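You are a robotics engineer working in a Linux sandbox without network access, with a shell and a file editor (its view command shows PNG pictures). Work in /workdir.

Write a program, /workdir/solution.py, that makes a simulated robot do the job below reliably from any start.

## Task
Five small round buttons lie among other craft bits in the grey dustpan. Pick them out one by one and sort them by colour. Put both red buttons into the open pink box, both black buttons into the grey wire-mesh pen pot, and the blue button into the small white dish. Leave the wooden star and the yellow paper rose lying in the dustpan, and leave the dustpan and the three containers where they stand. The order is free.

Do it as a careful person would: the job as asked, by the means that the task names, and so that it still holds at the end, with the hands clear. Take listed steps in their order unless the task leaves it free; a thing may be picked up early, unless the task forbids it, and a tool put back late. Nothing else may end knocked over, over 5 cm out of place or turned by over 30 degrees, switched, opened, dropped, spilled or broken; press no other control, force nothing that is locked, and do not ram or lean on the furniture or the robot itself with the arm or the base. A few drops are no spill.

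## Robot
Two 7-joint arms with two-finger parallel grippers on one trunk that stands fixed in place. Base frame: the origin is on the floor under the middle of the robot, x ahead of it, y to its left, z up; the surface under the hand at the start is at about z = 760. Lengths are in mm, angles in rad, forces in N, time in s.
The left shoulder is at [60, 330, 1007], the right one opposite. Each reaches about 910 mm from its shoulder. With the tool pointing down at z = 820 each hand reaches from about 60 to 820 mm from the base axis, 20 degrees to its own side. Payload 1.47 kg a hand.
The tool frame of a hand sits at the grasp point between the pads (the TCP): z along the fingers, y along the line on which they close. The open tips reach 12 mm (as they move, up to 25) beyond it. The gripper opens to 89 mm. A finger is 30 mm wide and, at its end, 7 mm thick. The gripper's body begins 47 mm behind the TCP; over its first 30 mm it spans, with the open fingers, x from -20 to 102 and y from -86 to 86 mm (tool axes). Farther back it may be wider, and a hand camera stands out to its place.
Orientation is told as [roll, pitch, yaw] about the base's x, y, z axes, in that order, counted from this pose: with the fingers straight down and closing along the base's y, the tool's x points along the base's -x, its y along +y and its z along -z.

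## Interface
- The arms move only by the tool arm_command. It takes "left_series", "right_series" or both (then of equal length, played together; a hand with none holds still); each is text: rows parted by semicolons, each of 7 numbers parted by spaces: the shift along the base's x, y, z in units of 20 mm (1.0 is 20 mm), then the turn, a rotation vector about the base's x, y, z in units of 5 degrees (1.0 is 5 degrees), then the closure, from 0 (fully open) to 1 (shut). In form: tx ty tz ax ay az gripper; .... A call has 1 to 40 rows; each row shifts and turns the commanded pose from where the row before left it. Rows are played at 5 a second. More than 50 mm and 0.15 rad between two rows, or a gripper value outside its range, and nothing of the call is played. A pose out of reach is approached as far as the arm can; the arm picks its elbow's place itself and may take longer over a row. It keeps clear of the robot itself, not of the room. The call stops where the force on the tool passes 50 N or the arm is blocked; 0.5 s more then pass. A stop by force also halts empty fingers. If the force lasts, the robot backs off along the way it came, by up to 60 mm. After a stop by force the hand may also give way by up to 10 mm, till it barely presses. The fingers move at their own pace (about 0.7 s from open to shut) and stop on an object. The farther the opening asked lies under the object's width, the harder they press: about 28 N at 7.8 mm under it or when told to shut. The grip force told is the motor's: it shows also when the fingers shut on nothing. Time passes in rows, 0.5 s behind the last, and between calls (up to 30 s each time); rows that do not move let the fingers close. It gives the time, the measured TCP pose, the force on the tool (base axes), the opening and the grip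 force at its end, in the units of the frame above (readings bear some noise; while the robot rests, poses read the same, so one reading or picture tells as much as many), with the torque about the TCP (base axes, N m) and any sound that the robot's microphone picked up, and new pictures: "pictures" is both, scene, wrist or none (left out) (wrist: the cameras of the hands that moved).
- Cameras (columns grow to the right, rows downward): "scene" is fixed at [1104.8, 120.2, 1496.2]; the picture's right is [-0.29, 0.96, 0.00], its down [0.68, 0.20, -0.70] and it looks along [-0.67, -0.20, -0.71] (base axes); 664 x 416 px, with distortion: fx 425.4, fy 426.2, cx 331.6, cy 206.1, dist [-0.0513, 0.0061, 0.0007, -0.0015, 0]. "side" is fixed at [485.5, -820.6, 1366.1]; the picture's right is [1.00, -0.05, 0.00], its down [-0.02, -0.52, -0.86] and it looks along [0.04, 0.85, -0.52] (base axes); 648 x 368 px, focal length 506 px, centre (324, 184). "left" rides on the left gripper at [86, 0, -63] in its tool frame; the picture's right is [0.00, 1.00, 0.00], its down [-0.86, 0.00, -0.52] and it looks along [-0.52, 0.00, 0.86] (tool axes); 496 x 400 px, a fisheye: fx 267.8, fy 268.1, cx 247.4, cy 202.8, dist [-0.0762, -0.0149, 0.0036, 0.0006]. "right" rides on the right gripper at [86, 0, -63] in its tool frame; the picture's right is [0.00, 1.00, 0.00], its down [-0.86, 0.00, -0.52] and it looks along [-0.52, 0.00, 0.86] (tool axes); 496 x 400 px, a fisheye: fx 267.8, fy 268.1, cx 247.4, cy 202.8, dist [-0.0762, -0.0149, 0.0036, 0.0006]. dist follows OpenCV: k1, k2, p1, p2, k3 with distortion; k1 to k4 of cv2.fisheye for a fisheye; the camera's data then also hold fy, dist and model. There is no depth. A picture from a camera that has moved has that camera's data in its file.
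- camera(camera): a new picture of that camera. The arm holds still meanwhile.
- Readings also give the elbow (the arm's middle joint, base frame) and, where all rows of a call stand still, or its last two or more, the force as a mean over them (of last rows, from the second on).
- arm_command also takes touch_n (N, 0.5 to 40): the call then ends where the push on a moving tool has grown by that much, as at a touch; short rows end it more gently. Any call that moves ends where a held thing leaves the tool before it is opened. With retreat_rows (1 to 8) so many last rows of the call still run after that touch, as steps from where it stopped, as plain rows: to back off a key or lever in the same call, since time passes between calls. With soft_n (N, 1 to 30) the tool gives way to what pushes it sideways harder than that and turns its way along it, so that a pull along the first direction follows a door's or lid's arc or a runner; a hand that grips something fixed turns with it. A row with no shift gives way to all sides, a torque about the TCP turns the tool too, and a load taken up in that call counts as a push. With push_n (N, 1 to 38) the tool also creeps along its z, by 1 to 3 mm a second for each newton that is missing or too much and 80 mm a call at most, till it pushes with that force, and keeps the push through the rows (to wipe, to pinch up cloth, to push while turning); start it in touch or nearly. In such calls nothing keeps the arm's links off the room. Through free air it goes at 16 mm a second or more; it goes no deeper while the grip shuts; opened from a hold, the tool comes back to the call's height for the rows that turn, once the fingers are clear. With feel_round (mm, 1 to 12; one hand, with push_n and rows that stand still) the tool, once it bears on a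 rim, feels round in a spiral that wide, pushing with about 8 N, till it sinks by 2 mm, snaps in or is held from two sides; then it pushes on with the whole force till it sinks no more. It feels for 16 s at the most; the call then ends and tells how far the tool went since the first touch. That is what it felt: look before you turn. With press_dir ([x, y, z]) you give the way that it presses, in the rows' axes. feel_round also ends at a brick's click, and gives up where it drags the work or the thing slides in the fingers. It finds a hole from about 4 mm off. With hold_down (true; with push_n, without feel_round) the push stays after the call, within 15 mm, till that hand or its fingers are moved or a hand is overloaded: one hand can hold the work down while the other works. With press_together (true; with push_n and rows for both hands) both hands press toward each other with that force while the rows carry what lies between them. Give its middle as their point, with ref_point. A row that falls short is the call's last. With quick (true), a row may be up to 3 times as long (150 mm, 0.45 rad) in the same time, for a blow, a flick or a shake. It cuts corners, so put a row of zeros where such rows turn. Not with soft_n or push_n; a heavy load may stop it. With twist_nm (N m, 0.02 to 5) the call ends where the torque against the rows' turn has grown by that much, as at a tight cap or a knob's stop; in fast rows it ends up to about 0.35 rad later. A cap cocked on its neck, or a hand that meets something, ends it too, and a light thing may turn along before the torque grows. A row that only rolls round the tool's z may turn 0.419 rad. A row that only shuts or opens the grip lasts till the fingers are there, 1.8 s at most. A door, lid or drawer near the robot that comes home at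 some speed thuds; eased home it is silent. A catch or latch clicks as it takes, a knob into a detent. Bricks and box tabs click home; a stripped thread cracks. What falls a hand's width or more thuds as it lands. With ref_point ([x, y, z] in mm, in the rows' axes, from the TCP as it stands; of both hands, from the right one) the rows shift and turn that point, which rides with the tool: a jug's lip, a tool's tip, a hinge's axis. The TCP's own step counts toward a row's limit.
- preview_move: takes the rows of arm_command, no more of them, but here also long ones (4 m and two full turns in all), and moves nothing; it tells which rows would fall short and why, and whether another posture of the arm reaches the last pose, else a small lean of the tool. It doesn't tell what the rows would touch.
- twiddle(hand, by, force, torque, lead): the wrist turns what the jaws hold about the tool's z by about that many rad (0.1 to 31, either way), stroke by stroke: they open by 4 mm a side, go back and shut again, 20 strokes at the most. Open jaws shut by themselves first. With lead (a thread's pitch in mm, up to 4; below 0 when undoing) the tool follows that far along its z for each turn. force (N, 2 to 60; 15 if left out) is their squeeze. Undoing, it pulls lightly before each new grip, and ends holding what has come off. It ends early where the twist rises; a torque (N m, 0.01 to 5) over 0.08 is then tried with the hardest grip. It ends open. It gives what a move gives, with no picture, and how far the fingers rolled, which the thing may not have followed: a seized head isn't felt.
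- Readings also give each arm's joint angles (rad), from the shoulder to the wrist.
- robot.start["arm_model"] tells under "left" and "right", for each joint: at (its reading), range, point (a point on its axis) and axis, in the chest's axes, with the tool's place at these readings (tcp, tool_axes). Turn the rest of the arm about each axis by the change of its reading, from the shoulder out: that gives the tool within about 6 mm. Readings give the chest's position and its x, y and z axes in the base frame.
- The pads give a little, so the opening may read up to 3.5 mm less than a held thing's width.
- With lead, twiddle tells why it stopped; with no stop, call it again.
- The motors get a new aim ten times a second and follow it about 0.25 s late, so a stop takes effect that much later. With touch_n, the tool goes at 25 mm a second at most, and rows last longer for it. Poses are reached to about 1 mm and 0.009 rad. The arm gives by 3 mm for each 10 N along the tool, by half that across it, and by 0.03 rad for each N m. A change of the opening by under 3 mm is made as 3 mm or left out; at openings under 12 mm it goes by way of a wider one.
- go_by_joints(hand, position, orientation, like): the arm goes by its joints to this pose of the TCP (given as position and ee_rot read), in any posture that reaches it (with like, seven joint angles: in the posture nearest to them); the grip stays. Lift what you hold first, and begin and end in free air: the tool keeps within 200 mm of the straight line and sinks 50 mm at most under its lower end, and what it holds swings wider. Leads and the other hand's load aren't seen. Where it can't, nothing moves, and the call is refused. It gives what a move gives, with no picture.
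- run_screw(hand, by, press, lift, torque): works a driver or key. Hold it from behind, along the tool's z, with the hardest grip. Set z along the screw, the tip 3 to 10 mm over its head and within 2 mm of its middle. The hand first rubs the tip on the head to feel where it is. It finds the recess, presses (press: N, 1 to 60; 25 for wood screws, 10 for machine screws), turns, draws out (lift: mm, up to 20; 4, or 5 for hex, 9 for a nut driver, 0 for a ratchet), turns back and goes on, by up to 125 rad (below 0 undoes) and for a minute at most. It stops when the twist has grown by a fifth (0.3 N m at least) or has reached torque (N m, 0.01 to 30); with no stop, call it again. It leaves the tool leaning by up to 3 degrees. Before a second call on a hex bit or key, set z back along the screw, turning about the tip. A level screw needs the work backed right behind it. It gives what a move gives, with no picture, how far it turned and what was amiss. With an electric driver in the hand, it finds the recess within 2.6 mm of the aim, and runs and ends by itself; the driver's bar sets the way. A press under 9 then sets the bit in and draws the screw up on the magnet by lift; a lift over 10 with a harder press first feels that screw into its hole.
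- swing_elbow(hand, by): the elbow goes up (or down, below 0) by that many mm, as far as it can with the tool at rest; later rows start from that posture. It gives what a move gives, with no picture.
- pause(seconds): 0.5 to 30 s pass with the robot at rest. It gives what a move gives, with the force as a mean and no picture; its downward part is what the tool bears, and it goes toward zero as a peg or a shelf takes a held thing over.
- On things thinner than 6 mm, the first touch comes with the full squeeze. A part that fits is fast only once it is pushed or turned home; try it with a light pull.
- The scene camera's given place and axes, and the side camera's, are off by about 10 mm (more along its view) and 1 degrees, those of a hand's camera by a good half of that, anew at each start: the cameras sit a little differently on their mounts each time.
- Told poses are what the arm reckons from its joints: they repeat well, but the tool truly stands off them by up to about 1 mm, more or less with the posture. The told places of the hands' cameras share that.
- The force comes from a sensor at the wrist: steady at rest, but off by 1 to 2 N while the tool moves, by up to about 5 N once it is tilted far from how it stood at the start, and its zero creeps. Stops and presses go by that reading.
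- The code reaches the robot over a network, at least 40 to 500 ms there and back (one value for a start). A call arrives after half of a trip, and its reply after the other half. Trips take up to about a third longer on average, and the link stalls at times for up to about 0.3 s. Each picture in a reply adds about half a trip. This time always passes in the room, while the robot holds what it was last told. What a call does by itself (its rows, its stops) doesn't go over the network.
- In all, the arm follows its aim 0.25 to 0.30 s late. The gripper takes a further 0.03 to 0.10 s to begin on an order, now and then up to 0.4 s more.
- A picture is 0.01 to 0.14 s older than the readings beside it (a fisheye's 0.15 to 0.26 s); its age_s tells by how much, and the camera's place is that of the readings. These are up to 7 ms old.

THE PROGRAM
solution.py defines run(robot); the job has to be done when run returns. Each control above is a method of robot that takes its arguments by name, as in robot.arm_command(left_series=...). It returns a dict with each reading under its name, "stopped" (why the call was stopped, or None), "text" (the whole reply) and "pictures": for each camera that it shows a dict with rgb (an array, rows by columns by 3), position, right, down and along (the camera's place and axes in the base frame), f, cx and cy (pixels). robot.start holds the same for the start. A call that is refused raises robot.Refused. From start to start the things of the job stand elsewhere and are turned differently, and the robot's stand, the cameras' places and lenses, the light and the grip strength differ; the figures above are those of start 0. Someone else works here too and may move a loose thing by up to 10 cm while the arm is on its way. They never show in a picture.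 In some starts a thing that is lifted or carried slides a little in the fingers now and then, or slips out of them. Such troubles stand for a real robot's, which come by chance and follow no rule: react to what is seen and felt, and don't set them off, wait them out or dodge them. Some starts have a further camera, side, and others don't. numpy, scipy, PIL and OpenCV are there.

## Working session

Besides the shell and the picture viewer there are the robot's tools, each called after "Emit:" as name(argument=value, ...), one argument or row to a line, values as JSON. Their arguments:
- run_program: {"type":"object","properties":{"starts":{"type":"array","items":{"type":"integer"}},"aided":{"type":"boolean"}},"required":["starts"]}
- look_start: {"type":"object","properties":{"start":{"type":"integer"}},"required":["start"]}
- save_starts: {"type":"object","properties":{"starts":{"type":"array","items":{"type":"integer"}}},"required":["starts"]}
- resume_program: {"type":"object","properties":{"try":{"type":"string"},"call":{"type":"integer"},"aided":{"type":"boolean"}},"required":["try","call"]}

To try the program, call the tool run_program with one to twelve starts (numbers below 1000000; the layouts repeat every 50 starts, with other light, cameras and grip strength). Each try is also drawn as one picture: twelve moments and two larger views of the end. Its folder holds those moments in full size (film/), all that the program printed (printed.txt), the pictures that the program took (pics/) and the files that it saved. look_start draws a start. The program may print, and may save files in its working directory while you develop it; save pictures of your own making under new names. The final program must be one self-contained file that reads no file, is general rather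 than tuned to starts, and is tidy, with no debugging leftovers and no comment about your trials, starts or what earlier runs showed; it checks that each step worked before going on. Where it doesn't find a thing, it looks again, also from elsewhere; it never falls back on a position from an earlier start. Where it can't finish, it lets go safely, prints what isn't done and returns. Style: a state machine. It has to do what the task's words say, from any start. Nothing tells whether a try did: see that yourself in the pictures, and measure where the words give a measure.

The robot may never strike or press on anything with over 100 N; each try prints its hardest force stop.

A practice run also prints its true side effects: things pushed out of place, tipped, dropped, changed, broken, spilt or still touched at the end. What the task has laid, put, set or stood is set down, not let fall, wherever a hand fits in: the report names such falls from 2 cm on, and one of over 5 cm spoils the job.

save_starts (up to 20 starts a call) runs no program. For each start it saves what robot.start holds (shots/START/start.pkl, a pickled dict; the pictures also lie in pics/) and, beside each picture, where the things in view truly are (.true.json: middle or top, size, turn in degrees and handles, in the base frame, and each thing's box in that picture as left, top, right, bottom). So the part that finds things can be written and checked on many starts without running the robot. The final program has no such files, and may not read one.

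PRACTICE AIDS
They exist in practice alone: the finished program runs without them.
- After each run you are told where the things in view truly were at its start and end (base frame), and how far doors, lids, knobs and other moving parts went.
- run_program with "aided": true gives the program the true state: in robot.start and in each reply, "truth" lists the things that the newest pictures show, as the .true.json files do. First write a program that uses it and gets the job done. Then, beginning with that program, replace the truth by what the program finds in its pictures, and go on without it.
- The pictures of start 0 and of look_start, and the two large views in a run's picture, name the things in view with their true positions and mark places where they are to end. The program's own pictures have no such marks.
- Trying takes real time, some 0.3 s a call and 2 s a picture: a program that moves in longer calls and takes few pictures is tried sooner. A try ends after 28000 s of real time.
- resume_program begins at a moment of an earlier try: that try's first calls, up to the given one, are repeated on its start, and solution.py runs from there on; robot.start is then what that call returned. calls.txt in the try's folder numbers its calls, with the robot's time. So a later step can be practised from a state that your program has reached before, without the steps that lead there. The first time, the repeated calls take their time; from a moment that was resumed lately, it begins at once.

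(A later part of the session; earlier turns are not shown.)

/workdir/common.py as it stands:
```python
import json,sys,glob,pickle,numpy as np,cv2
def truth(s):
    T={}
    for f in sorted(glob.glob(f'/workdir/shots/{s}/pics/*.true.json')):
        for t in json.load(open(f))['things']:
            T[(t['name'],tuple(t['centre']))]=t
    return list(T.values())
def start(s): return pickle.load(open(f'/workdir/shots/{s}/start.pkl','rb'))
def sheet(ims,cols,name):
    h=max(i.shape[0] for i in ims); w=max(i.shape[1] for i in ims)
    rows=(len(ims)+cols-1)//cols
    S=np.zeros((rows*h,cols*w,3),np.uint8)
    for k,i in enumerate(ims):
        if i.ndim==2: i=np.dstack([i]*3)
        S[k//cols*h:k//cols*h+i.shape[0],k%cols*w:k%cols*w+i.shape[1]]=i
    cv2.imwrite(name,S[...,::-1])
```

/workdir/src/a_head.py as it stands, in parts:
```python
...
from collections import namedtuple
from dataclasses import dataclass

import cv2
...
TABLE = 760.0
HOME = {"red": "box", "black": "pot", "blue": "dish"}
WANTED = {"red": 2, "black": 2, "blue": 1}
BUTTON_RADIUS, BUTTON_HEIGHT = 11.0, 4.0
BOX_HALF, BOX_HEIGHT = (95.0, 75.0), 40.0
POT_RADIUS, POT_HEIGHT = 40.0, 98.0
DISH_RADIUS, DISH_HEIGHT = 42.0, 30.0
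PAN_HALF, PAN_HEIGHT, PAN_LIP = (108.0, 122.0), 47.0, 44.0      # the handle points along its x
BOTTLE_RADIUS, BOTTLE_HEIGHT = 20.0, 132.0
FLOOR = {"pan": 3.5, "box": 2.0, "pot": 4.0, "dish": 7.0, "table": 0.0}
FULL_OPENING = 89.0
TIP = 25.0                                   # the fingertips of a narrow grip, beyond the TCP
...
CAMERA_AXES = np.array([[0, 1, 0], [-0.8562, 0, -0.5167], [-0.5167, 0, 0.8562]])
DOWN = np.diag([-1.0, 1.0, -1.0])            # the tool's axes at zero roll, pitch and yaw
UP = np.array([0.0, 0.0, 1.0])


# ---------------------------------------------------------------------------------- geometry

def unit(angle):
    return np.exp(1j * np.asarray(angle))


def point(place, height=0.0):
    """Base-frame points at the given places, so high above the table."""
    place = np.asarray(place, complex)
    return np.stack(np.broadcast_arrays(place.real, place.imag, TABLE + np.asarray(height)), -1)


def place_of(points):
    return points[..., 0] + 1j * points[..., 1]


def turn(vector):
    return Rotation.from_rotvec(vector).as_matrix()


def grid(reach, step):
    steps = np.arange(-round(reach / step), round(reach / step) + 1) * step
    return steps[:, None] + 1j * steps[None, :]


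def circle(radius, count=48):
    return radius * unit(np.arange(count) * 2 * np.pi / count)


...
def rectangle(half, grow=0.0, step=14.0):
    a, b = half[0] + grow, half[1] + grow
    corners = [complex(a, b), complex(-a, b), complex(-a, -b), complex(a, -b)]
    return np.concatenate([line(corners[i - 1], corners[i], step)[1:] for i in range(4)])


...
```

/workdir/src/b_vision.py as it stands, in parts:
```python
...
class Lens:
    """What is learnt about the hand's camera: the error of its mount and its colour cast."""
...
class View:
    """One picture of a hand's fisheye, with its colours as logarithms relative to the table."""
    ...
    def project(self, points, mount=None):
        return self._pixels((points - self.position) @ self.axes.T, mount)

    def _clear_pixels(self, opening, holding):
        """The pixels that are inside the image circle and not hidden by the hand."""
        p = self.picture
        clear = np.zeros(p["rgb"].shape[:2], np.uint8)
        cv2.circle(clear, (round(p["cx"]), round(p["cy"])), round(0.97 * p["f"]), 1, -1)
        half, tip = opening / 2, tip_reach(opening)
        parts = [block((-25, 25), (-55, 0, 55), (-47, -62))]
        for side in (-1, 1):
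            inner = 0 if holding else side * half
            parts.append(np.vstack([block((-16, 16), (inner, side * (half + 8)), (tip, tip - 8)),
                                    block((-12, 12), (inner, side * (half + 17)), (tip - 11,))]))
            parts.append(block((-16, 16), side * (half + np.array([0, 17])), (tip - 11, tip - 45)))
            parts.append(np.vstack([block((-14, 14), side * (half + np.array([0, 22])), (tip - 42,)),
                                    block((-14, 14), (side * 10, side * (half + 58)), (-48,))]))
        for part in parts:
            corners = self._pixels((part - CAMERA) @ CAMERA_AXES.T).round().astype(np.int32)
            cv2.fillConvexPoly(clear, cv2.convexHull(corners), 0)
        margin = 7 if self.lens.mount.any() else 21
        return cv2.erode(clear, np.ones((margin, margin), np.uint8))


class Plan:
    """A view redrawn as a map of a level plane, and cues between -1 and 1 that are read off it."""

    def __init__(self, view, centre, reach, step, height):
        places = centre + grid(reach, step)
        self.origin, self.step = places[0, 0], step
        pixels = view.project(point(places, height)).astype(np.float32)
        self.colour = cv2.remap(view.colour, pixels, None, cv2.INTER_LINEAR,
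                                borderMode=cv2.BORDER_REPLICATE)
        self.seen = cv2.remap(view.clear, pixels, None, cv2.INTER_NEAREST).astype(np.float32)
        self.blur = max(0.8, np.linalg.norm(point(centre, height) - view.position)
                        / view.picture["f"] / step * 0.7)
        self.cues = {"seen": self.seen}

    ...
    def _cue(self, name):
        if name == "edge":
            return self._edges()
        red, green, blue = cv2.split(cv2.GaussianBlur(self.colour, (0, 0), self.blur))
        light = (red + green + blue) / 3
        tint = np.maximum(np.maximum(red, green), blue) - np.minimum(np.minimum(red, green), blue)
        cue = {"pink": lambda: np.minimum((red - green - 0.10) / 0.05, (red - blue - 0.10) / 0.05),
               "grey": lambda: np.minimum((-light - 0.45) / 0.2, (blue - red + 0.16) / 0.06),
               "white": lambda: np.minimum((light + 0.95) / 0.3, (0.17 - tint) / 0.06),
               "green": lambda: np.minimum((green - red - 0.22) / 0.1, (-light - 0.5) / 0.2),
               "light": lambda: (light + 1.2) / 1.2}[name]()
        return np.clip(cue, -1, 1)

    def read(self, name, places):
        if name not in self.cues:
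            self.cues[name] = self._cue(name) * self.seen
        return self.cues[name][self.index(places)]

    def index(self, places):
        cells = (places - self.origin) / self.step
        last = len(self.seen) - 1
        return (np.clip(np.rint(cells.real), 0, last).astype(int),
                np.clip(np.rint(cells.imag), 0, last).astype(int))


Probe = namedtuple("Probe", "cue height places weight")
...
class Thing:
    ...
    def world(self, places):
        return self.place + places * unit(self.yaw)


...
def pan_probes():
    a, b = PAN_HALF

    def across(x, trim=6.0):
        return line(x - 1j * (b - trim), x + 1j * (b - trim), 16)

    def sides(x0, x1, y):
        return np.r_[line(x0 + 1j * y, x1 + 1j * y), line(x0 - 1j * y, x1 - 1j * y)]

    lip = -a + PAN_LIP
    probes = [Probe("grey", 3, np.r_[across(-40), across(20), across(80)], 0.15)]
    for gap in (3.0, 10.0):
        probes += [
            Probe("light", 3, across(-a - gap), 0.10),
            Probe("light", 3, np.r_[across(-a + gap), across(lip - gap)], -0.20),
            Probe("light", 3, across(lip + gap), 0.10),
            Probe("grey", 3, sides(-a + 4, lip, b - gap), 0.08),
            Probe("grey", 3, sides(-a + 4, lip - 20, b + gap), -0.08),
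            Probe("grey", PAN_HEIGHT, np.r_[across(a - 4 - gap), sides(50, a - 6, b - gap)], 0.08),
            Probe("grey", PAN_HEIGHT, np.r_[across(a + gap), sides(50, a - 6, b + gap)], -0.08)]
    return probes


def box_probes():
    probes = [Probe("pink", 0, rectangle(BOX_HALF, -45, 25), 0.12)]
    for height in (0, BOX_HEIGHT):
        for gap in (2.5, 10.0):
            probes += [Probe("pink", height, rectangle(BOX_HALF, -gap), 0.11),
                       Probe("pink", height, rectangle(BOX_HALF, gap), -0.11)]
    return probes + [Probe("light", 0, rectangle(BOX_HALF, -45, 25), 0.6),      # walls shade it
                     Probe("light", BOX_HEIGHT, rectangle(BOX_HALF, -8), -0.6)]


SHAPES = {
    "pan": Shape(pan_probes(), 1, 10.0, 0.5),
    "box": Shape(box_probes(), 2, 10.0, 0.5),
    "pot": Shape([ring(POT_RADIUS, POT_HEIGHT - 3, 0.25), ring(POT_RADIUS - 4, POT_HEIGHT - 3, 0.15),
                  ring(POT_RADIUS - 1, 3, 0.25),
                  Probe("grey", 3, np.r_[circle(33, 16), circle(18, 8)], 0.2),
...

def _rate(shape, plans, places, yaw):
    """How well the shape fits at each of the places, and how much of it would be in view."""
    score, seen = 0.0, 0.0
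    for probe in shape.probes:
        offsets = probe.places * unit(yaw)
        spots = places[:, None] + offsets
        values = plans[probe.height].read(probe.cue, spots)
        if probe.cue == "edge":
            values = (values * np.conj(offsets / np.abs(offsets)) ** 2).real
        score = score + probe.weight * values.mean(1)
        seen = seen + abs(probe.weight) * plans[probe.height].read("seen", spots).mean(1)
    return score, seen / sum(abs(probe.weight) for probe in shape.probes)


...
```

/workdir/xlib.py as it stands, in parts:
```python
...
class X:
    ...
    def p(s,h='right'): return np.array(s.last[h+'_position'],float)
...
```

View /workdir/pics/a.png

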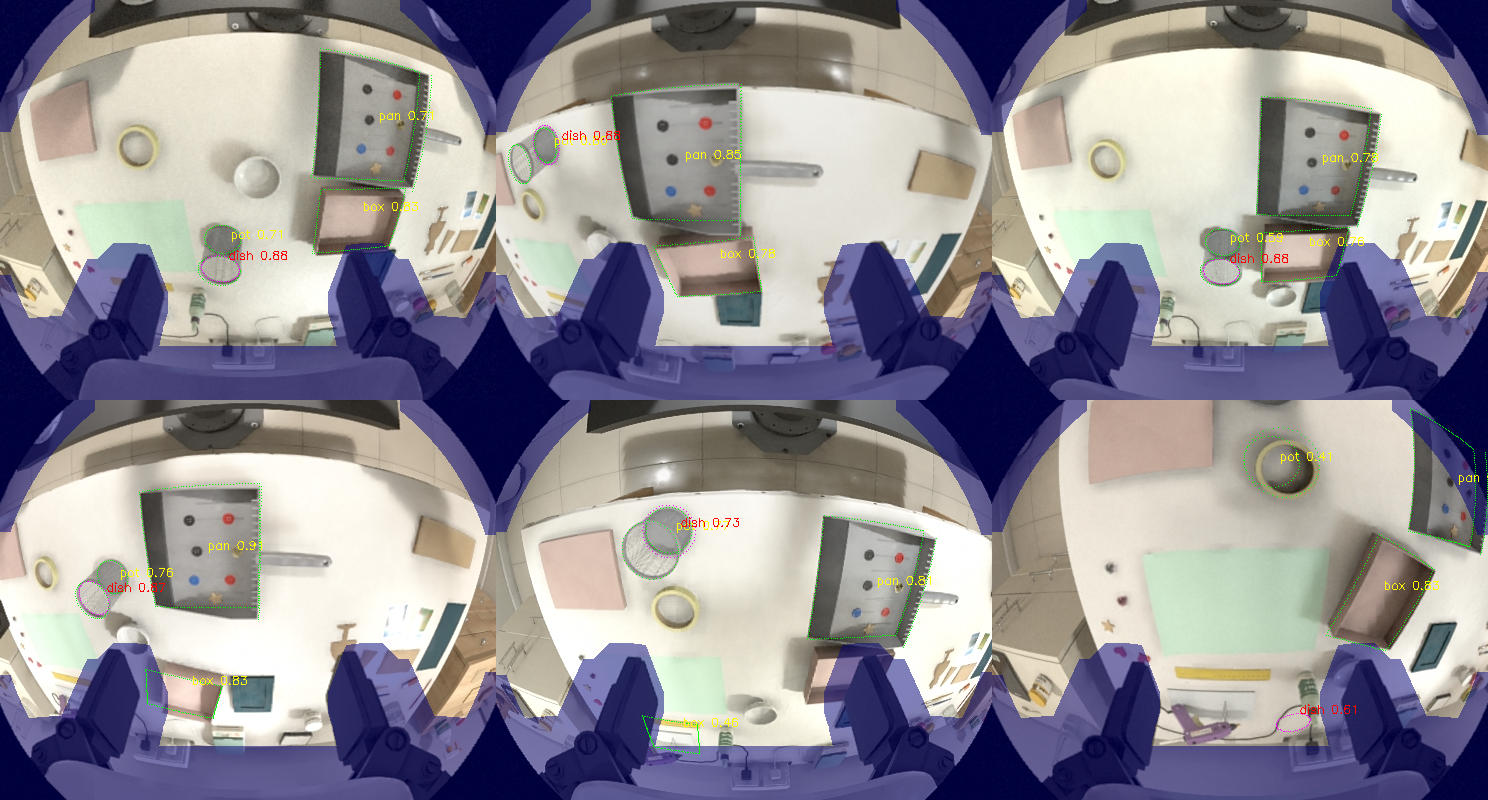

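```bash
cd /workdir; python3 - <<'E'
from common import *
for s in range(50):
    st=start(s); p=st['right_position']; q=st['right_joint angles']; az=np.arctan2(p[1]+330,p[0]-60)
    if abs(az-q[6]-np.pi)>.35 or s<2: print(s,round(az,2),q,st['right_elbow'])
print(set(tuple(np.sign(start(s)['left_joint angles'])) for s in range(50)))
E
python3 - <<'E'
import re
s=open('/workdir/src/a_head.py').read()
s=s.replace('''DOWN = np.diag([-1.0, 1.0, -1.0])            # the tool's axes at zero roll, pitch and yaw
UP = np.array([0.0, 0.0, 1.0])
''','''DOWN = np.diag([-1.0, 1.0, -1.0])            # the tool's axes at zero roll, pitch and yaw
UP = np.array([0.0, 0.0, 1.0])
SHOULDER = np.array([60.0, -330.0, 1007.0])
WRIST_BACK, WRIST_OFFSET = 272.0, 76.0       # the wrist's centre, from the fingertips
WRIST_RANGE = (150.0, 640.0)                 # its distance from the shoulder

TRAVEL = 125.0                               # fingertip height that clears the pot
POT_DEPTH = 48.5                             # the finger links meet the pot's rim below this
GRIP, RELEASE = 12.0, 27.0                   # openings asked for to hold and to let go
''')
s=s.replace("from dataclasses import dataclass\n","from dataclasses import dataclass, replace\n")
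s=s.replace('''def point(place''','''def wrap(angle):
    return float(np.angle(unit(angle)))


def point(place''')
open('/workdir/src/a_head.py','w').write(s)
s=open('/workdir/src/b_vision.py').read()
s=s.replace('''        return cv2.erode(clear, np.ones((margin, margin), np.uint8))
''','''        return cv2.erode(clear, np.ones((margin, margin), np.uint8))

    def without(self, points):
        """The same view with the outline of these points blanked out."""
        other = copy(self)
        other.clear = self.clear.copy()
        outline = cv2.convexHull(self.project(points).round().astype(np.int32))
        cv2.fillConvexPoly(other.clear, outline, 0)
        return other

    def sees(self, points):
        columns, rows = self.project(points).round().astype(int).T
        inside = (rows >= 0) & (rows < self.clear.shape[0]) & (columns >= 0) \\
            & (columns < self.clear.shape[1])
        return inside & (self.clear[rows * inside, columns * inside] > 0)
''')
s=s.replace('''    def read(self, name, places):
        if name not in self.cues:
            self.cues[name] = self._cue(name) * self.seen
        return self.cues[name][self.index(places)]
''','''    def cue(self, name):
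        if name not in self.cues:
            self.cues[name] = self._cue(name) * self.seen
        return self.cues[name]

    def read(self, name, places):
        return self.cue(name)[self.index(places)]
''')
s=s.replace('''    probes = [Probe("grey", 3, np.r_[across(-40), across(20), across(80)], 0.15)]''','''    probes = [Probe("grey", 3, np.r_[circle(45, 8), circle(90, 16)], 0.15)]''')
s=s.replace('''    probes = [Probe("pink", 0, rectangle(BOX_HALF, -45, 25), 0.12)]''','''    probes = [Probe("pink", 0, circle(45, 12), 0.12)]''')
s=s.replace('''    return probes + [Probe("light", 0, rectangle(BOX_HALF, -45, 25), 0.6),      # walls shade it
                     Probe("light", BOX_HEIGHT, rectangle(BOX_HALF, -8), -0.6)]''','''    return probes''')
i=s.index('def _rate(')
s=s[:i]+'''def _probe(probe, plans, places, yaw):
    offsets = probe.places * unit(yaw)
    plan = plans[probe.height]
    cells = plan.index(places[:, None] + offsets)
    values = plan.cue(probe.cue)[cells]
    if probe.cue == "edge":
        values = (values * np.conj(offsets / np.abs(offsets)) ** 2).real
    return values.mean(1), plan.seen[cells].mean(1)


def _rate(shape, plans, places, yaw):
    """How well the shape fits at each of the places; a part of it may be out of view."""
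    weights = np.array([probe.weight for probe in shape.probes])
    values, seen = np.stack([_probe(probe, plans, places, yaw) for probe in shape.probes], -1)
    return values @ weights / np.maximum(seen @ np.abs(weights) / np.abs(weights).sum(), 0.7)


def match(view, shape, centre, reach):
    """The best fit of a shape within reach of centre, searched from coarse to fine."""
    size = max(np.abs(probe.places).max() for probe in shape.probes) + 4
    heights = {probe.height for probe in shape.probes}
    step, yaw_step = shape.step, np.radians(7.5)
    yaws = np.arange(0, 2 * np.pi / shape.symmetry, yaw_step) if shape.symmetry else [0.0]
    for fineness in ((2.0, 1.0, 1.0) if shape.symmetry else (1.5, 0.5)):
        plans = {h: Plan(view, centre, reach + size, fineness, h) for h in heights}
        places = (centre + grid(reach, step)).ravel()
        places = places[_probe(shape.probes[0], plans, places, 0.0)[0] > 0.15]
        if not len(places):
            return Thing(centre)
        scores = np.array([_rate(shape, plans, places, yaw) for yaw in yaws])
        i, j = np.unravel_index(scores.argmax(), scores.shape)
        best = Thing(complex(places[j]), float(yaws[i]), float(scores[i, j]))
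        centre, reach, step, yaw_step = best.place, 1.5 * step, step / 4, yaw_step / 3
        yaws = best.yaw + yaw_step * np.arange(-3, 4) if shape.symmetry else yaws
    return best


def find_bottle(views, centre, reach):
    """The green glue bottle, the one tall thing about: an upright column that is green in all views."""
    places = centre + grid(reach, 4.0)
    rated, seen = [], []
    for view in views:
        plans = [Plan(view, centre, reach, 4.0, height) for height in (25, 40, 55, 70, 85)]
        seen.append(np.all([plan.seen for plan in plans], 0))
        rated.append(np.mean([plan.cue("green") for plan in plans], 0) * seen[-1])
    scores = cv2.GaussianBlur(np.sum(rated, 0) / np.maximum(np.sum(seen, 0), 1.5), (0, 0), 1.5)
    return Thing(complex(places.flat[scores.argmax()]), score=float(scores.max()))


def colour_of(plan, place):
    """A button's colour; "glare" where a reflection hides it, and None for any other bit."""
    face = plan.colour[plan.index(place + np.r_[circle(4, 12), circle(7, 20), circle(9, 28)])]
    around = np.median(plan.colour[plan.index(place + circle(15, 32))].mean(1))
    red, green, blue = face.T
    if np.median(red - green) > 0.4 and np.median(green - blue) < 0.3:
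        return "red"
    if np.median(blue - red) > 0.35:
        return "blue"
    if np.median(green - blue) > 0.2:
        return None
    light = np.median(face.mean(1))
    return "black" if light < around - 0.2 and np.median(np.ptp(face, axis=1)) < 0.25 else "glare"


def find_buttons(view, centre, reach, floor=FLOOR["pan"], accept=0.5):
    """The round edges of a button's size around centre, each with its colour, best first."""
    step = 0.5 if reach < 60 else 1.0
    plan = Plan(view, centre, reach + 18, step, floor + 0.6 * BUTTON_HEIGHT)
    offsets = grid(BUTTON_RADIUS + 3, step) + 1e-9
    band = np.exp(-0.5 * ((np.abs(offsets) - BUTTON_RADIUS) / 0.6) ** 2)
    pattern = band / band.sum() * (offsets / np.abs(offsets)) ** 2
    edges = plan.cue("edge")
    scores = sum(cv2.filter2D(np.float32(part(edges)), -1, np.float32(part(pattern)))
                 for part in (np.real, np.imag))
    window = np.ones((int(14 / step) | 1,) * 2, np.uint8)
    buttons = []
    for i, j in zip(*np.nonzero((scores > accept) & (scores == cv2.dilate(scores, window)))):
        if abs(plan.origin + step * complex(i, j) - centre) > reach:
            continue
        shift = [(line[2] - line[0]) / (4 * line[1] - 2 * line[0] - 2 * line[2] + 1e-9)
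                 for line in (scores[i - 1:i + 2, j], scores[i, j - 1:j + 2])]
        place = complex(plan.origin + step * complex(i + shift[0], j + shift[1]))
        buttons.append(Thing(place, score=float(scores[i, j]), colour=colour_of(plan, place)))
    return sorted((b for b in buttons if b.colour), key=lambda b: -b.score)


def calibrate(lens, views, centre):
    """Fit the error of the camera's mount so that all views agree on where the buttons lie.

    Returns whether they do agree in the end.
    """
    height = FLOOR["pan"] + 0.6 * BUTTON_HEIGHT
    spread = np.array([6.0, 6.0, 6.0, 0.012, 0.012, 0.012])
    for link in (24.0, 6.0):
        tracks = []
        for view in views:
            for button in find_buttons(view, centre, 150):
                sight = (view, view.project(point(button.place, height)), button.place)
                near = [t for t in tracks if abs(np.mean([s[2] for s in t]) - button.place) < link]
                if near:
                    near[0].append(sight)
                else:
                    tracks.append([sight])
        tracks = [track for track in tracks if len(track) >= 3]
        if sum(len(track) for track in tracks) < 10:
            return False

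        def misfit(values):
            places = values[6::2] + 1j * values[7::2]
            errors = [view.project(point(place, height), values[:6] * spread) - pixel
                      for track, place in zip(tracks, places) for view, pixel, _ in track]
            return np.r_[np.ravel(errors) / 0.5, values[:6]]

        guess = np.array([track[0][2] for track in tracks])
        fit = least_squares(misfit, np.r_[lens.mount / spread, guess.view(float)], loss="soft_l1")
        lens.mount = fit.x[:6] * spread
    return np.percentile(np.abs(fit.fun[:-6]), 80) * 0.5 < 1.2

'''
open('/workdir/src/b_vision.py','w').write(s)
s=open('/workdir/src/a_head.py').read()
s=s.replace("from dataclasses","from copy import copy\nfrom dataclasses")
open('/workdir/src/a_head.py','w').write(s)
E
cat > src/c_motion.py <<'E'

# ------------------------------------------------------------------------ poses and clearance

@dataclass
class Pose:
    """Where the fingertips are, which way the hand's camera side faces, and how the tool leans."""
    tip: np.ndarray
    heading: float
    lean: complex = 0j

    @property
    def axes(self):
        return (turn([self.lean.imag, -self.lean.real, 0]) @ turn([0, 0, self.heading - np.pi])
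                @ DOWN)

    @property
    def tcp(self):
        return self.tip - TIP * self.axes[:, 2]

    @property
    def place(self):
        return complex(place_of(self.tip))

    @property
    def height(self):
        return self.tip[2] - TABLE

    @property
    def wrist(self):
        along = self.axes[:, 2]
        flange = self.tip - WRIST_BACK * along
        inward = SHOULDER - flange
        inward = inward - (inward @ along) * along
        return flange + WRIST_OFFSET * inward / np.linalg.norm(inward)

    @property
    def in_reach(self):
        return WRIST_RANGE[0] < np.linalg.norm(self.wrist - SHOULDER) < WRIST_RANGE[1]

    def moved(self, shift):
        return replace(self, tip=self.tip + shift)

    def backed(self, height):
        """This pose drawn back along the fingers till their tips are so high."""
        along = self.axes[:, 2]
        return self.moved(along * (height - self.height) / along[2])

    def towards(self, other, share):
        return Pose(self.tip + share * (other.tip - self.tip),
                    self.heading + share * (other.heading - self.heading),
                    self.lean + share * (other.lean - self.lean))


def bearing(place):
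    """The direction from the shoulder to a place; the last joint is centred at this heading."""
    return float(np.angle(place - place_of(SHOULDER)))


def leans(place):
    """Leans of the tool away from or towards the shoulder, from none to the most."""
    outward = abs(place - place_of(SHOULDER)) > 400
    return np.radians(np.arange(0, 58, 2)) * unit(bearing(place)) * (1 if outward else -0.5)


def looking_at(place, height, swing=0.0, stand_off=0.0):
    """The least leaning pose from which the camera sees a place; stand_off brings it overhead."""
    heading = bearing(place) + swing
    for lean in leans(place):
        pose = Pose(point(place - stand_off * unit(heading)), heading, lean).backed(height)
        if pose.in_reach:
            break
    return pose


def hand_blocks(opening):
    """The hand as blocks (lowest corner, highest corner) in tool axes, from the fingertips."""
    half = opening / 2
    blocks = [((-30, -54, -120), (30, 54, -72)), ((-45, -54, -300), (45, 54, -120)),
              ((-64, -20, -150), (-30, 20, -105)), ((30, -20, -135), (114, 20, -92))]
    for width, thickness, low, high in ((16, 7.5, 0, 45), (10, 16, 11, 45), (10, 27, 45, 52),
                                        (10, 42, 52, 60), (10, 56, 60, 75)):
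        blocks += [((-width, half, -high), (width, half + thickness, -low)),
                   ((-width, -half - thickness, -high), (width, -half, -low))]
    return np.array(blocks, float)


def clearance(pose, opening, cloud):
    """The gap between the obstacle points and the hand or the forearm; below 0 they overlap."""
    if not len(cloud):
        return np.inf
    blocks = hand_blocks(opening)
    local = ((cloud - pose.tip) @ pose.axes)[:, None]
    outside = np.maximum(blocks[:, 0] - local, local - blocks[:, 1])
    gaps = np.linalg.norm(np.maximum(outside, 0), axis=2) + np.minimum(outside.max(2), 0)
    inward = SHOULDER - pose.wrist
    forearm = pose.wrist + np.outer([0, 60, 120], inward / np.linalg.norm(inward))
    return min(gaps.min(), np.linalg.norm(cloud[:, None] - forearm, axis=2).min() - 48)


def body(name, thing):
    """Points on the parts of a thing that the hand could run into."""
    def stack(*layers):
        return np.vstack([point(thing.world(places), height) for places, height in layers])

    if name == "pan":
        a, b = PAN_HALF
        side = line(-a, a, 4)
        slope = np.interp(side.real, [-a, 48], [4, PAN_HEIGHT])
        back = line(a - 1j * b, a + 1j * b, 4)
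        return stack(*[(side + 1j * y, slope * share) for y in (-b + 1, b - 1) for share in (0.4, 1)],
                     (back, 20), (back, PAN_HEIGHT), (back - 14, PAN_HEIGHT),
                     (line(a, a + 128) + 10j, 62), (line(a, a + 128) - 10j, 62))
    if name == "box":
        return stack(*[(rectangle(BOX_HALF, -1, 4), height) for height in (10, 25, BOX_HEIGHT)])
    if name == "pot":
        return stack(*[(circle(POT_RADIUS, 40), height) for height in (8, 30, 55, 78, POT_HEIGHT)])
    if name == "dish":
        return stack((circle(DISH_RADIUS - 1), DISH_HEIGHT), (circle(34), 18))
    if name == "bottle":
        return stack(*[(circle(BOTTLE_RADIUS + 3, 16), height) for height in (10, 35, 60, 90)],
                     (circle(15, 12), 110), (circle(10, 8), BOTTLE_HEIGHT))
    return stack((circle(BUTTON_RADIUS if name == "button" else 15, 16), 6))


def holds(name, thing, place):
    """Whether a place lies inside the pan or the container."""
    local = thing.local(place)
    if name in ("pan", "box"):
        half = PAN_HALF if name == "pan" else BOX_HALF
        return abs(local.real) < half[0] and abs(local.imag) < half[1]
    return abs(local) < (POT_RADIUS if name == "pot" else DISH_RADIUS) - 4


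def path_clearance(pose, opening, cloud):
    """The least clearance on the way down along the fingers to a pose."""
    cloud = cloud[(np.abs(place_of(cloud) - pose.place) < 130) | (abs(pose.lean) > 0.1)]
    return min(clearance(pose.backed(pose.height + rise), opening, cloud) for rise in (0, 12, 40))


def corner_rise(lean):
    """How much higher than their lower corner the middle of leaning fingertips is."""
    return 14.0 * np.sin(abs(lean))


def plan_grasp(place, floor, cloud):
    """The pose and opening that straddle a button with the most room, and that room."""
    options = []
    for lean in leans(place):
        flat = abs(lean) < 0.07
        for swing in np.radians(np.arange(-135, 136, 15) if flat else [0]):
            heading = bearing(place) + swing
            for offset in ((0, -7, 7, -10, 10) if flat else (min(11, 60 * abs(lean)),)):
                tip = point(place + offset * unit(heading), floor + corner_rise(lean))
                pose = Pose(tip, heading, lean)
                for opening in (36.0, 29.0) if pose.in_reach else ():
                    room = path_clearance(pose, opening, cloud)
                    cost = abs(swing) + 0.3 * abs(offset) + 0.4 * (36 - opening)
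                    options.append((min(room, 9.0) - cost * 0.8, pose, opening, room))
        if options:
            return max(options, key=lambda option: option[0])[1:]
    return None, None, -np.inf


def plan_release(name, thing, cloud, inside):
    """The pose that sets a button down in a container, clear of its walls and of what is in it."""
    spots = [0j]
    if name == "box":
        spots = [complex(x, y) for x in np.linspace(-50, 50, 5) for y in (-30, 0, 30)]
    floor = POT_HEIGHT - POT_DEPTH if name == "pot" else FLOOR[name]
    options = []
    for spot in spots:
        place = thing.world(spot)
        crowding = sum(max(0.0, 45 - abs(place - other)) for other in inside)
        usable = [lean for lean in leans(place)
                  if Pose(point(place, floor + corner_rise(lean)), 0.0, lean).in_reach]
        for lean in usable[:1] + usable[5:16:5] * (name == "dish"):
            for swing in np.radians(np.arange(-120, 121, 30) if abs(lean) < 0.2 else [-25, 0, 25]):
                pose = Pose(point(place, floor + corner_rise(lean)), bearing(place) + swing, lean)
                room = path_clearance(pose, RELEASE, cloud)
                cost = 1.5 * abs(swing) + 12 * abs(lean) + 0.04 * abs(spot) + 0.5 * crowding
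                options.append((min(room, 20.0) - cost, pose))
    return max(options, key=lambda option: option[0])[1] if options else None


# -------------------------------------------------------------------------------------- hand

class Hand:
    """The right hand: moves through poses, grips and looks."""

    def __init__(self, robot):
        self.robot, self.reading = robot, robot.start
        self.lens = Lens()
        self.opening = FULL_OPENING

    @property
    def pose(self):
        axes = Rotation.from_euler("xyz", self.reading["right_ee_rot"]).as_matrix() @ DOWN
        tip = np.asarray(self.reading["right_position"], float) + TIP * axes[:, 2]
        slant = complex(*axes[:2, 2])
        lean = complex(unit(np.angle(slant)) * np.arctan2(abs(slant), -axes[2, 2]))
        upright = turn([-lean.imag, lean.real, 0]) @ axes
        about = bearing(place_of(tip)) - self.reading["right_joint angles"][6]
        return Pose(tip, about + wrap(np.angle(complex(*upright[:2, 0])) - about), lean)

    @property
    def holding(self):
        return self.opening == GRIP and 17.0 < self.reading["right_width"] < 24.5

    def _row(self, shift=(0, 0, 0), rotation=(0, 0, 0)):
        values = [*np.divide(shift, 20), *np.degrees(rotation) / 5, 1 - self.opening / FULL_OPENING]
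        return " ".join(f"{value:.5f}" for value in values)

    def _play(self, rows, look=False, **options):
        for first in range(0, len(rows), 40):
            pictures = "wrist" if look and first + 40 >= len(rows) else "none"
            self.reading = self.robot.arm_command(right_series=";".join(rows[first:first + 40]),
                                                  pictures=pictures, **options)
            if self.reading["stopped"]:
                return False
        return True

    def move(self, *poses, step=35.0, look=False, **options):
        """Go through the poses in straight lines.  Returns False if the call was cut short."""
        rows, start = [], self.pose
        for goal in poses:
            swing = abs(goal.heading - start.heading) + abs(goal.lean - start.lean)
            count = int(max(np.linalg.norm(goal.tcp - start.tcp) / step, swing / 0.13)) + 1
            stages = [start.towards(goal, share) for share in np.linspace(0, 1, count + 1)]
            rows += [self._row(b.tcp - a.tcp, Rotation.from_matrix(b.axes @ a.axes.T).as_rotvec())
                     for a, b in zip(stages, stages[1:])]
            start = goal
        return self._play(rows + [self._row()] * (2 if look else 0), look, **options)

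    def feel(self, *poses, step=3.0):
        """Go on slowly till something is touched.  Returns whether it was."""
        return not self.move(*poses, step=step, touch_n=3.0)

    def grip(self, opening, rise=0.0):
        self.opening, before = opening, self._row(UP * rise)
        self._play([before] * (rise != 0) + [self._row()] * 2)

    def view(self):
        """What the camera shows where the hand now stands."""
        pictures = self.reading.get("pictures") or {}
        if "right" not in pictures:
            self._play([self._row()] * 2, look=True)
            pictures = self.reading.get("pictures") or {}
        if "right" not in pictures:
            pictures = self.robot.camera(camera="right")["pictures"]
        return View(pictures["right"], self.lens, self.reading["right_width"], self.holding)

    def park_left(self):
        shift = np.array([300.0, 470.0, 1130.0]) - self.reading["left_position"]
        count = int(np.linalg.norm(shift) / 40) + 1
        row = " ".join(f"{value:.5f}" for value in shift / count / 20) + " 0 0 0 0"
        self.reading = self.robot.arm_command(left_series=";".join([row] * count))

E
```

```text
0 0.49 [1.101, -0.559, -0.431, 2.107, -0.223, 1.55, -2.407] [28.0, -442.0, 1280.9]
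1 0.5 [0.99, -0.531, -0.358, 2.129, -0.178, 1.513, -2.452] [17.0, -428.9, 1284.9]
3 0.25 [1.51, -0.813, -0.789, 2.059, -0.546, 1.698, -2.314] [85.8, -518.9, 1235.1]
9 0.27 [1.333, -0.679, -0.754, 2.14, -0.445, 1.534, -2.428] [59.0, -488.1, 1258.9]
10 0.33 [1.588, -0.672, -0.873, 2.004, -0.497, 1.606, -2.321] [103.2, -485.1, 1257.0]
11 0.36 [1.07, -0.737, -0.391, 2.056, -0.264, 1.777, -2.428] [-0.0, -481.0, 1257.0]
17 -0.18 [-1.576, -0.387, 1.164, 1.84, 0.356, 1.47, 2.663] [108.9, -238.9, 1286.0]
18 0.14 [1.07, -0.775, -0.599, 2.206, -0.405, 1.613, -2.543] [2.1, -497.0, 1246.9]
19 0.34 [1.456, -0.571, -0.819, 2.016, -0.405, 1.543, -2.403] [83.0, -461.9, 1272.9]
23 0.35 [1.44, -0.562, -0.824, 2.051, -0.403, 1.503, -2.41] [82.0, -460.0, 1274.1]
36 0.35 [1.543, -0.606, -0.866, 1.998, -0.447, 1.567, -2.363] [96.1, -469.9, 1267.0]
{(np.float64(1.0), np.float64(-1.0), np.float64(-1.0), np.float64(1.0), np.float64(-1.0), np.float64(1.0), np.float64(-1.0)), (np.float64(1.0), np.float64(1.0), np.float64(1.0), np.float64(1.0), np.float64(-1.0), np.float64(1.0), np.float64(-1.0)), (np.float64(1.0), np.float64(-1.0), np.float64(1.0), np.float64(1.0), np.float64(1.0), np.float64(1.0), np.float64(-1.0))}
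```

```bash
cd /workdir; cat > src/d_job.py <<'E'

# --------------------------------------------------------------------------------------- job

SURVEY = (340 - 170j, 470 + 110j, 600 - 200j, 800 - 40j)
WORK_AREA = (560 - 50j, 440.0)


class Sorter:
    """The state machine.  Each state is a method that returns the next state, or None at the end."""

    def __init__(self, robot):
        self.hand = Hand(robot)
        self.things = {}                                  # pan, containers and bottle, by name
        self.inside = {name: [] for name in HOME.values()}
        self.sorted = {colour: 0 for colour in HOME}
        self.survey_views = []
        self.rounds = {"survey": 0, "calibrate": 0, "search": 0}
        self.calibrated = False
        self.button = None                                # the one being fetched
        self.bits = np.empty((0, 3))                      # points on the small things around it
        self.lost_at = None
        self.misses = []                                  # places where a grasp failed
        self.problems = []

    # ---- helpers

    def obstacles(self):
        return np.vstack([body(name, thing) for name, thing in self.things.items()])

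    def surface(self, place):
        for name in ("pot", "dish", "box", "pan"):
            if name in self.things and holds(name, self.things[name], place):
                return name
        return "table"

    def travel(self, goal, via=(), look=True):
        """Go to a pose by way of the travel height."""
        here = self.hand.pose
        poses = [here.backed(TRAVEL)] if here.height < TRAVEL - 3 else []
        poses += [looking_at(place, TRAVEL, 0.0) for place in via]
        poses += [goal if goal.height >= TRAVEL else goal.backed(TRAVEL)]
        return self.hand.move(*poses, look=look)

    def look(self, place, height, swing=0.0, stand_off=0.0):
        self.travel(looking_at(place, height, swing, stand_off))
        return self.hand.view()

    def locate(self, view, name, centre, reach):
        if name == "dish" and "pot" in self.things:
            pot = self.things["pot"].world(circle(POT_RADIUS + 4, 24))
            view = view.without(np.vstack([point(pot), point(pot, POT_HEIGHT)]))
        return match(view, SHAPES[name], centre, reach)

    def track(self, view, name):
        """Find a thing again near where it last was.  Returns whether it was seen."""
        found = self.locate(view, name, self.things[name].place, 125)
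        if found.score > SHAPES[name].accept:
            self.things[name] = found
        return found.score > SHAPES[name].accept

    def track_all(self, view, place):
        for name in SHAPES:
            if name in self.things and abs(self.things[name].place - place) < 300:
                self.track(view, name)

    def strays(self, view, place, reach):
        """The buttons in view that are not in their container and have not been given up."""
        return [b for b in find_buttons(view, place, reach)
                if self.surface(b.place) not in ("pot", HOME.get(b.colour))
                and sum(abs(b.place - miss) < 15 for miss in self.misses) < 4]

    def note_bits(self, view):
        """Remember the other buttons and the yellow bits around the chosen button."""
        centre = self.button.place
        plan = Plan(view, centre, 60, 2.0, 8)
        places = (centre + grid(60, 2.0))[plan.cue("yellow") > 0]
        others = [body("button", b) for b in find_buttons(view, centre, 60)
                  if abs(b.place - centre) > 12]
        self.bits = np.vstack([point(places[np.abs(places - centre) > 13], 8), *others])

    def detour(self, start, end, colour):
        """A way point, if one is needed, so that no button is carried over a wrong pot or dish."""
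        shun = [self.things[name].place for name in ("pot", "dish") if name != HOME[colour]]

        def cost(via):
            route = [start, *via, end]
            track = np.concatenate([line(a, b) for a, b in zip(route, route[1:])])
            return np.abs(np.diff(route)).sum() + sum(
                30 * max(0.0, 80 - np.abs(track - place).min()) for place in shun)

        beside = [[place + offset] for place in shun for offset in circle(110, 12)]
        edge = min(start.real, end.real) - 10
        return min([[]] + [via for via in beside if via[0].real > edge], key=cost)

    def dropped(self):
        self.lost_at = self.hand.pose.place
        print(f"the {self.button.colour} button left the fingers")
        self.hand.grip(36.0)
        return self.choose

    def count(self, colour):
        """Look into a container, from other sides too if a button seems to be missing."""
        name = HOME[colour]
        expected, best = (min(self.sorted[colour], 1) if name == "pot" else self.sorted[colour]), []
        for swing in (0.0, 0.9, -0.9):
            view = self.look(self.things[name].place, TRAVEL + 10, swing, 70 * (name == "pot"))
            self.track(view, name)
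            thing = self.things[name]
            seen = [b.place for b in find_buttons(view, thing.place, 120, FLOOR[name])
                    if b.colour == colour and holds(name, thing, b.place)]
            best = max(best, seen, key=len)
            if len(best) >= expected:
                break
        self.inside[name] = best
        return len(best) >= expected

    # ---- states

    def start(self):
        self.hand.park_left()
        self.hand.grip(36.0)
        return self.survey

    def survey(self):
        """Photograph the table from above; later rounds do it from other sides."""
        self.rounds["survey"] += 1
        if self.rounds["survey"] > 4:
            self.problems.append("the dustpan or a container could not be found")
            return self.finish
        swing, height = ((0.0, 300), (-0.9, 240), (0.9, 240))[(self.rounds["survey"] - 1) % 3]
        self.survey_views = [self.look(place, height, swing) for place in SURVEY]
        return self.identify

    def identify(self):
        for name in SHAPES if self.calibrated else ("pan",):
            found = max((self.locate(view, name, *WORK_AREA) for view in self.survey_views),
                        key=lambda thing: thing.score)
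            if found.score < SHAPES[name].accept:
                return self.survey
            self.things[name] = found
        if not self.calibrated:
            return self.calibrate
        bottle = find_bottle(self.survey_views, self.things["dish"].place, 260)
        if bottle.score > 0.0:
            self.things["bottle"] = bottle
        return self.carry if self.hand.holding else self.choose

    def calibrate(self):
        """See the buttons from several sides, to learn how the camera sits on the hand."""
        self.rounds["calibrate"] += 1
        twist = 0.4 * (self.rounds["calibrate"] - 1)
        views = []
        for spot, height, swing in ((0, 190, 0.0), (30j, 130, 1.4), (-20 - 30j, 130, -0.2),
                                    (20, 135, -1.6)):
            views.append(self.look(self.things["pan"].world(spot), height, swing - twist))
            if len(views) == 1 and not self.track(views[0], "pan"):
                return self.survey
        agreed = calibrate(self.hand.lens, views, self.things["pan"].place)
        self.calibrated = agreed or self.rounds["calibrate"] >= 3
        return self.identify if self.calibrated else self.calibrate

    def choose(self):
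        """Look for a button to fetch: where one was lost, or else in the dustpan."""
        for swing in (0.0, -1.0, 1.0):
            place = self.things["pan"].place if self.lost_at is None else self.lost_at
            view = self.look(place, 165, swing)
            self.track_all(view, place)
            if self.lost_at is None:
                place = self.things["pan"].place
            strays = self.strays(view, place, 170)
            clear = [b for b in strays if b.colour in HOME]
            if clear:
                self.button = min(clear, key=lambda b: (
                    sum(abs(b.place - miss) < 15 for miss in self.misses), abs(b.place - place)))
                self.lost_at = None
                self.note_bits(view)
                return self.reach
            if self.sorted == WANTED and not strays:
                break
        if self.lost_at is not None:
            self.lost_at = None
            return self.choose
        return self.audit

    def reach(self):
        """Bring the open fingers over the button, and aim them from close by."""
        floor = FLOOR[self.surface(self.button.place)]
        tried = sum(abs(self.button.place - miss) < 15 for miss in self.misses)
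        pose, opening, room = plan_grasp(self.button.place, floor,
                                         np.vstack([self.obstacles(), self.bits]), tried)
        if room < -2:
            return self.missed
        self.hand.opening = opening
        if not self.travel(pose, look=False) or self.hand.feel(pose.backed(52), step=6):
            return self.missed
        view = self.hand.view()
        near = [b for b in find_buttons(view, self.button.place, 20, floor, accept=0.4)
                if b.colour in (self.button.colour, "glare")]
        if not near or abs(near[0].place - self.button.place) > 8:
            return self.missed
        self.grasp_pose = pose.moved(point(near[0].place) - point(self.button.place))
        return self.grasp

    def grasp(self):
        """Touch down beside the button, pinch it by its edge and lift it."""
        pose = self.grasp_pose
        touched = self.hand.feel(pose.backed(pose.height + 14), step=5) \
            or self.hand.feel(pose.moved(-6 * UP), step=2)
        if not touched or self.hand.pose.height > pose.height + 7:
            return self.missed
        self.hand.grip(GRIP)
        if not self.hand.holding:
            self.hand.grip(30.0)
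            return self.missed
        self.hand.move(self.hand.pose.moved(10 * UP), step=5)
        return self.carry

    def missed(self):
        self.misses.append(self.button.place)
        if self.surface(self.button.place) != "pan":
            self.lost_at = self.button.place
        return self.choose

    def carry(self):
        """Take the button to above its container and find that again."""
        name = HOME[self.button.colour]
        for height, swing in ((TRAVEL + 35 * (name == "pot"), 0.0), (210, 0.5), (210, -0.7)):
            place = self.things[name].place
            if self.hand.holding:
                self.travel(looking_at(place, height, swing),
                            self.detour(self.hand.pose.place, place, self.button.colour))
            if not self.hand.holding:
                return self.dropped
            view = self.hand.view()
            if self.track(view, name):
                self.track_all(view, place)
                return self.lower
        return self.survey

    def lower(self):
        """Aim from just above the rim, then go down till the button touches or the hand can't."""
        name = HOME[self.button.colour]
        rim = {"box": BOX_HEIGHT, "pot": POT_HEIGHT, "dish": DISH_HEIGHT}[name]
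        before = self.things[name].place
        pose = plan_release(name, self.things[name], self.obstacles(), self.inside[name])
        if pose is None:
            self.problems.append(f"the {name} is out of reach")
            return self.finish
        blocked = not self.travel(pose, look=False) or self.hand.feel(pose.backed(rim + 25), step=6)
        if not self.hand.holding:
            return self.dropped
        if blocked or not self.track(self.hand.view(), name):
            return self.carry
        if abs(self.things[name].place - before) > 10:
            return self.carry
        if name != "box":
            pose = pose.moved(point(self.things[name].place) - point(before))
        self.hand.feel(pose.backed(rim + 12), pose.backed(pose.height + 10), step=5) \
            or self.hand.feel(pose.moved(-4 * UP * (name != "pot")), step=2)
        if not self.hand.holding and self.hand.pose.height > rim:
            return self.dropped
        if self.hand.holding and self.hand.pose.height > pose.height + (3.5 if name == "pot" else 14):
            return self.carry
        return self.release

    def release(self):
        colour = self.button.colour
        self.hand.view()
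        self.hand.grip(RELEASE, rise=0.0 if HOME[colour] == "pot" else 1.0)
        self.sorted[colour] += 1
        if not self.count(colour):
            self.sorted[colour] -= 1
            self.lost_at = self.things[HOME[colour]].place
        return self.choose

    def audit(self):
        """The dustpan is empty: check that every container holds what it should."""
        for colour in HOME:
            before, self.sorted[colour] = self.sorted[colour], WANTED[colour]
            if not self.count(colour) or HOME[colour] == "pot":
                seen = len(self.inside[HOME[colour]])
                self.sorted[colour] = max(seen, before if seen and HOME[colour] == "pot" else 0)
        return self.finish if self.sorted == WANTED else self.search

    def search(self):
        """Comb the table for a button that is still missing."""
        self.rounds["search"] += 1
        if self.rounds["search"] > 3:
            return self.finish
        places = [complex(x, y) for x in (330, 540, 750) for y in (-380, -150, 80, 280)]
        while places:
            place = min(places, key=lambda p: abs(p - self.hand.pose.place))
            places.remove(place)
            view = self.look(place, 210, (0.0, -0.8, 0.8)[self.rounds["search"] - 1])
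            for button in self.strays(view, place, 220):
                if self.sorted.get(button.colour, 0) < WANTED.get(button.colour, 0):
                    self.lost_at = button.place
                    return self.choose
        return self.search

    def finish(self):
        """Put down whatever is still held, take the hand clear and say what is left undone."""
        if self.hand.holding:
            pose = looking_at(self.things["pan"].world(-20), TRAVEL).backed(0)
            self.travel(pose, look=False)
            self.hand.feel(pose.backed(25), step=5) or self.hand.feel(pose, step=2)
            self.hand.grip(RELEASE, rise=1.0)
        self.travel(looking_at(450 - 200j, 280), look=False)
        for colour, name in HOME.items():
            if self.sorted[colour] < WANTED[colour]:
                self.problems.append(f"only {self.sorted[colour]} of {WANTED[colour]} {colour} "
                                     f"seen in the {name}")
        print("not done: " + "; ".join(self.problems) if self.problems else "all buttons sorted")
        return None

    def run(self):
        state = self.start
        for _ in range(150):
            state = state()
            if state is None:
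                return
        self.problems.append("gave up after too many attempts")
        self.finish()


def run(robot):
    Sorter(robot).run()
E
python3 - <<'E'
s=open('/workdir/src/b_vision.py').read()
s=s.replace('''               "green": lambda: np.minimum((green - red - 0.22) / 0.1, (-light - 0.5) / 0.2),
''','''               "green": lambda: np.minimum((green - np.maximum(red, blue) - 0.06) / 0.04,
                                           (-light - 0.3) / 0.15),
               "yellow": lambda: np.minimum(green - blue - 0.25, red - green + 0.05) / 0.05,
''')
open('/workdir/src/b_vision.py','w').write(s)
s=open('/workdir/src/c_motion.py').read()
s=s.replace('''def plan_grasp(place, floor, cloud):
    """The pose and opening that straddle a button with the most room, and that room."""
''','''def plan_grasp(place, floor, cloud, attempt):
    """The pose and opening that straddle a button with the most room, and that room.

    Each further attempt prefers another turn of the hand.
    """
    liked = (0.0, 1.2, -1.2, 0.6)[attempt % 4]
''').replace("cost = abs(swing) + 0.3","cost = abs(swing - liked) + 0.3")
open('/workdir/src/c_motion.py','w').write(s)
E
cat > src/z_dev.py <<'E'


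# ---- development wrapper
import pickle, sys, time, traceback
AID = @AID@
NAMES={'pan':'dustpan','box':'gift box','pot':'pen pot','dish':'bead dish','bottle':'glue bottle'}
class Spy:
    def __init__(s,robot):
        s.r=robot; s.start=robot.start; s.Refused=robot.Refused; s.log=[]; s.state='-'; s.T={}; s.B=[]; s.f=open('trace.txt','w'); s.note('start',robot.start,{}); s.n=0
    def say(s,*a): print(*a,file=s.f); s.f.flush()
    def note(s,fn,r,kw):
        for t in r.get('truth') or []:
            for k,n in NAMES.items():
                if t['name']==n:
                    p=complex(*t['centre'][:2]); y=np.radians(t['yaw'])
                    if k=='pan': y+=np.pi; p-=63*unit(y)
                    if k in s.T and abs(s.T[k].place-p)>2: s.say('   TRUTH moved',k,np.round(s.T[k].place),np.round(p))
                    s.T[k]=Thing(complex(p),float(y),1.0)
        if r.get('truth'): s.B=[t['centre']+[t['tilt']] for t in r['truth'] if t['name']=='button']
        pics=r.get('pictures') or {}
        s.log.append(dict(fn=fn,state=s.state,r={k:v for k,v in r.items() if k not in('pictures','text','arm_model')},pic=pics.get('right'),T={k:(t.place,t.yaw) for k,t in s.T.items()},B=list(s.B)))
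        if 'right_position' in r:
            s.say('  %3d'%(len(s.log)-1),r['clock'],r['right_position'],'w',r['right_width'],'Fz',r['right_force'][2],'P' if pics else '',(r['stopped'] or '')[:100], r.get('sound') or '')
    def __getattr__(s,fn):
        def call(**kw):
            r=getattr(s.r,fn)(**kw); s.note(fn,r,kw); return r
        return call
class Dev(Sorter):
    def locate(self,view,name,centre,reach):
        t=Sorter.locate(self,view,name,centre,reach); spy=self.hand.robot; T=spy.T.get(name)
        spy.say('      locate',name,np.round(t.place,1),round(np.degrees(t.yaw)),'score %.2f'%t.score,'' if T is None else 'err %.1f'%abs(t.place-T.place), 'WRONG' if T is not None and t.score>SHAPES[name].accept and abs(t.place-T.place)>(8 if self.calibrated else 25) else '')
        if AID and T is not None and (t.score<SHAPES[name].accept or abs(t.place-T.place)>8): return replace(T)
        return t
    def run(self):
        spy=self.hand.robot
        for n in 'start survey identify calibrate choose reach grasp missed carry lower release audit search finish dropped nudge'.split():
            if not hasattr(self,n): continue
            def wrapd(n=n,f=getattr(self,n)):
                spy.state=n; spy.say(n.upper(),self.button and (self.button.colour,np.round(self.button.place,1)),spy.B if n in('grasp','dropped','finish','missed') else '')
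                r=f()
                if n=='calibrate': spy.say('      mount',self.hand.lens.mount[:3].round(1),np.degrees(self.hand.lens.mount[3:]).round(2),self.calibrated)
                if n=='identify': spy.say('      things',{k:(np.round(t.place),round(t.score,2)) for k,t in self.things.items()},spy.T.get('bottle'))
                if n=='reach' and r==self.grasp: spy.say('      grasp at',self.grasp_pose)
                return r
            setattr(self,n,wrapd)
        Sorter.run(self)
def run(robot):
    spy=Spy(robot); job=Dev(spy); t0=time.process_time()
    try: job.run()
    except Exception: traceback.print_exc(file=spy.f); print(traceback.format_exc()[-600:])
    print('cpu %.0f'%(time.process_time()-t0),'misses',len(job.misses))
    pickle.dump(dict(log=spy.log,mount=job.hand.lens.mount,cast=job.hand.lens.cast),open('log.pkl','wb'))
E
cat > build.sh <<'E'
#!/bin/bash
# build.sh final | dev | aid
cd /workdir
cat src/a_head.py src/b_vision.py src/c_motion.py src/d_job.py > v.py
case $1 in
final) cp v.py solution.py;;
dev) (cat v.py; sed 's/@AID@/False/' src/z_dev.py) > solution.py;;
aid) (cat v.py; sed 's/@AID@/True/' src/z_dev.py) > solution.py;;
esac
python3 -c "import ast;ast.parse(open('solution.py').read())"
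E
chmod +x build.sh; ./build.sh aid; python3 - <<'E'
import v,time,numpy as np
from v import *
th={'pan':Thing(470+58j,np.pi/2),'box':Thing(690+63j,np.pi/2),'pot':Thing(375-298j),'dish':Thing(819-134j),'bottle':Thing(925-225j)}
c=np.vstack([body(k,t) for k,t in th.items()]); print(c.shape)
t=time.time()
for p in(530+113j,410+43j,470+150j,580+150j): print(plan_grasp(p,3.5,c,0),time.time()-t)
for k in('box','pot','dish'): print(plan_release(k,th[k],c,[]),time.time()-t)
for p in SURVEY: print(looking_at(p,300))
E
```

```text
(1316, 3)
(Pose(tip=array([530. , 113. , 763.5]), heading=np.float64(1.279432718674299), lean=np.complex128(0j)), 36.0, np.float64(8.550571336414615)) 0.2416553497314453
(Pose(tip=array([410. ,  43. , 763.5]), heading=np.float64(0.8171993336140446), lean=np.complex128(0j)), 36.0, np.float64(19.08205820725777)) 0.38738012313842773
(Pose(tip=array([470. , 150. , 763.5]), heading=np.float64(0.07849010263733192), lean=np.complex128(0j)), 36.0, np.float64(-2.121708608179927)) 0.5856533050537109
(Pose(tip=array([573.00559329, 150.27977627, 763.5       ]), heading=np.float64(-0.03997868712329), lean=np.complex128(0j)), 36.0, np.float64(1.693040353660404)) 0.8171639442443848
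Pose(tip=array([690.        ,  63.        , 763.46339849]), heading=np.float64(0.5577427845037752), lean=np.complex128(0.08884968078266377+0.05542527705966169j)) 1.1918463706970215
Pose(tip=array([ 375. , -298. ,  809.5]), heading=np.float64(0.10123998997853795), lean=np.complex128(-0+0j)) 1.2014296054840088
Pose(tip=array([ 819.        , -134.        ,  770.85892298]), heading=np.float64(0.25271365737610435), lean=np.complex128(0.27038291299822714+0.06982220151205866j)) 1.258568525314331
Pose(tip=array([ 340., -170., 1060.]), heading=0.5191461142465229, lean=np.complex128(-0+0j))
Pose(tip=array([ 470.,  110., 1060.]), heading=0.8206776369910396, lean=np.complex128(0j))
Pose(tip=array([ 600., -200., 1060.]), heading=0.23624526071843754, lean=np.complex128(0j))
Pose(tip=array([ 719.90710826,  -71.38775487, 1060.        ]), heading=0.3734971461064775, lean=np.complex128(0.2600001697593594+0.1018919584192084j))
```

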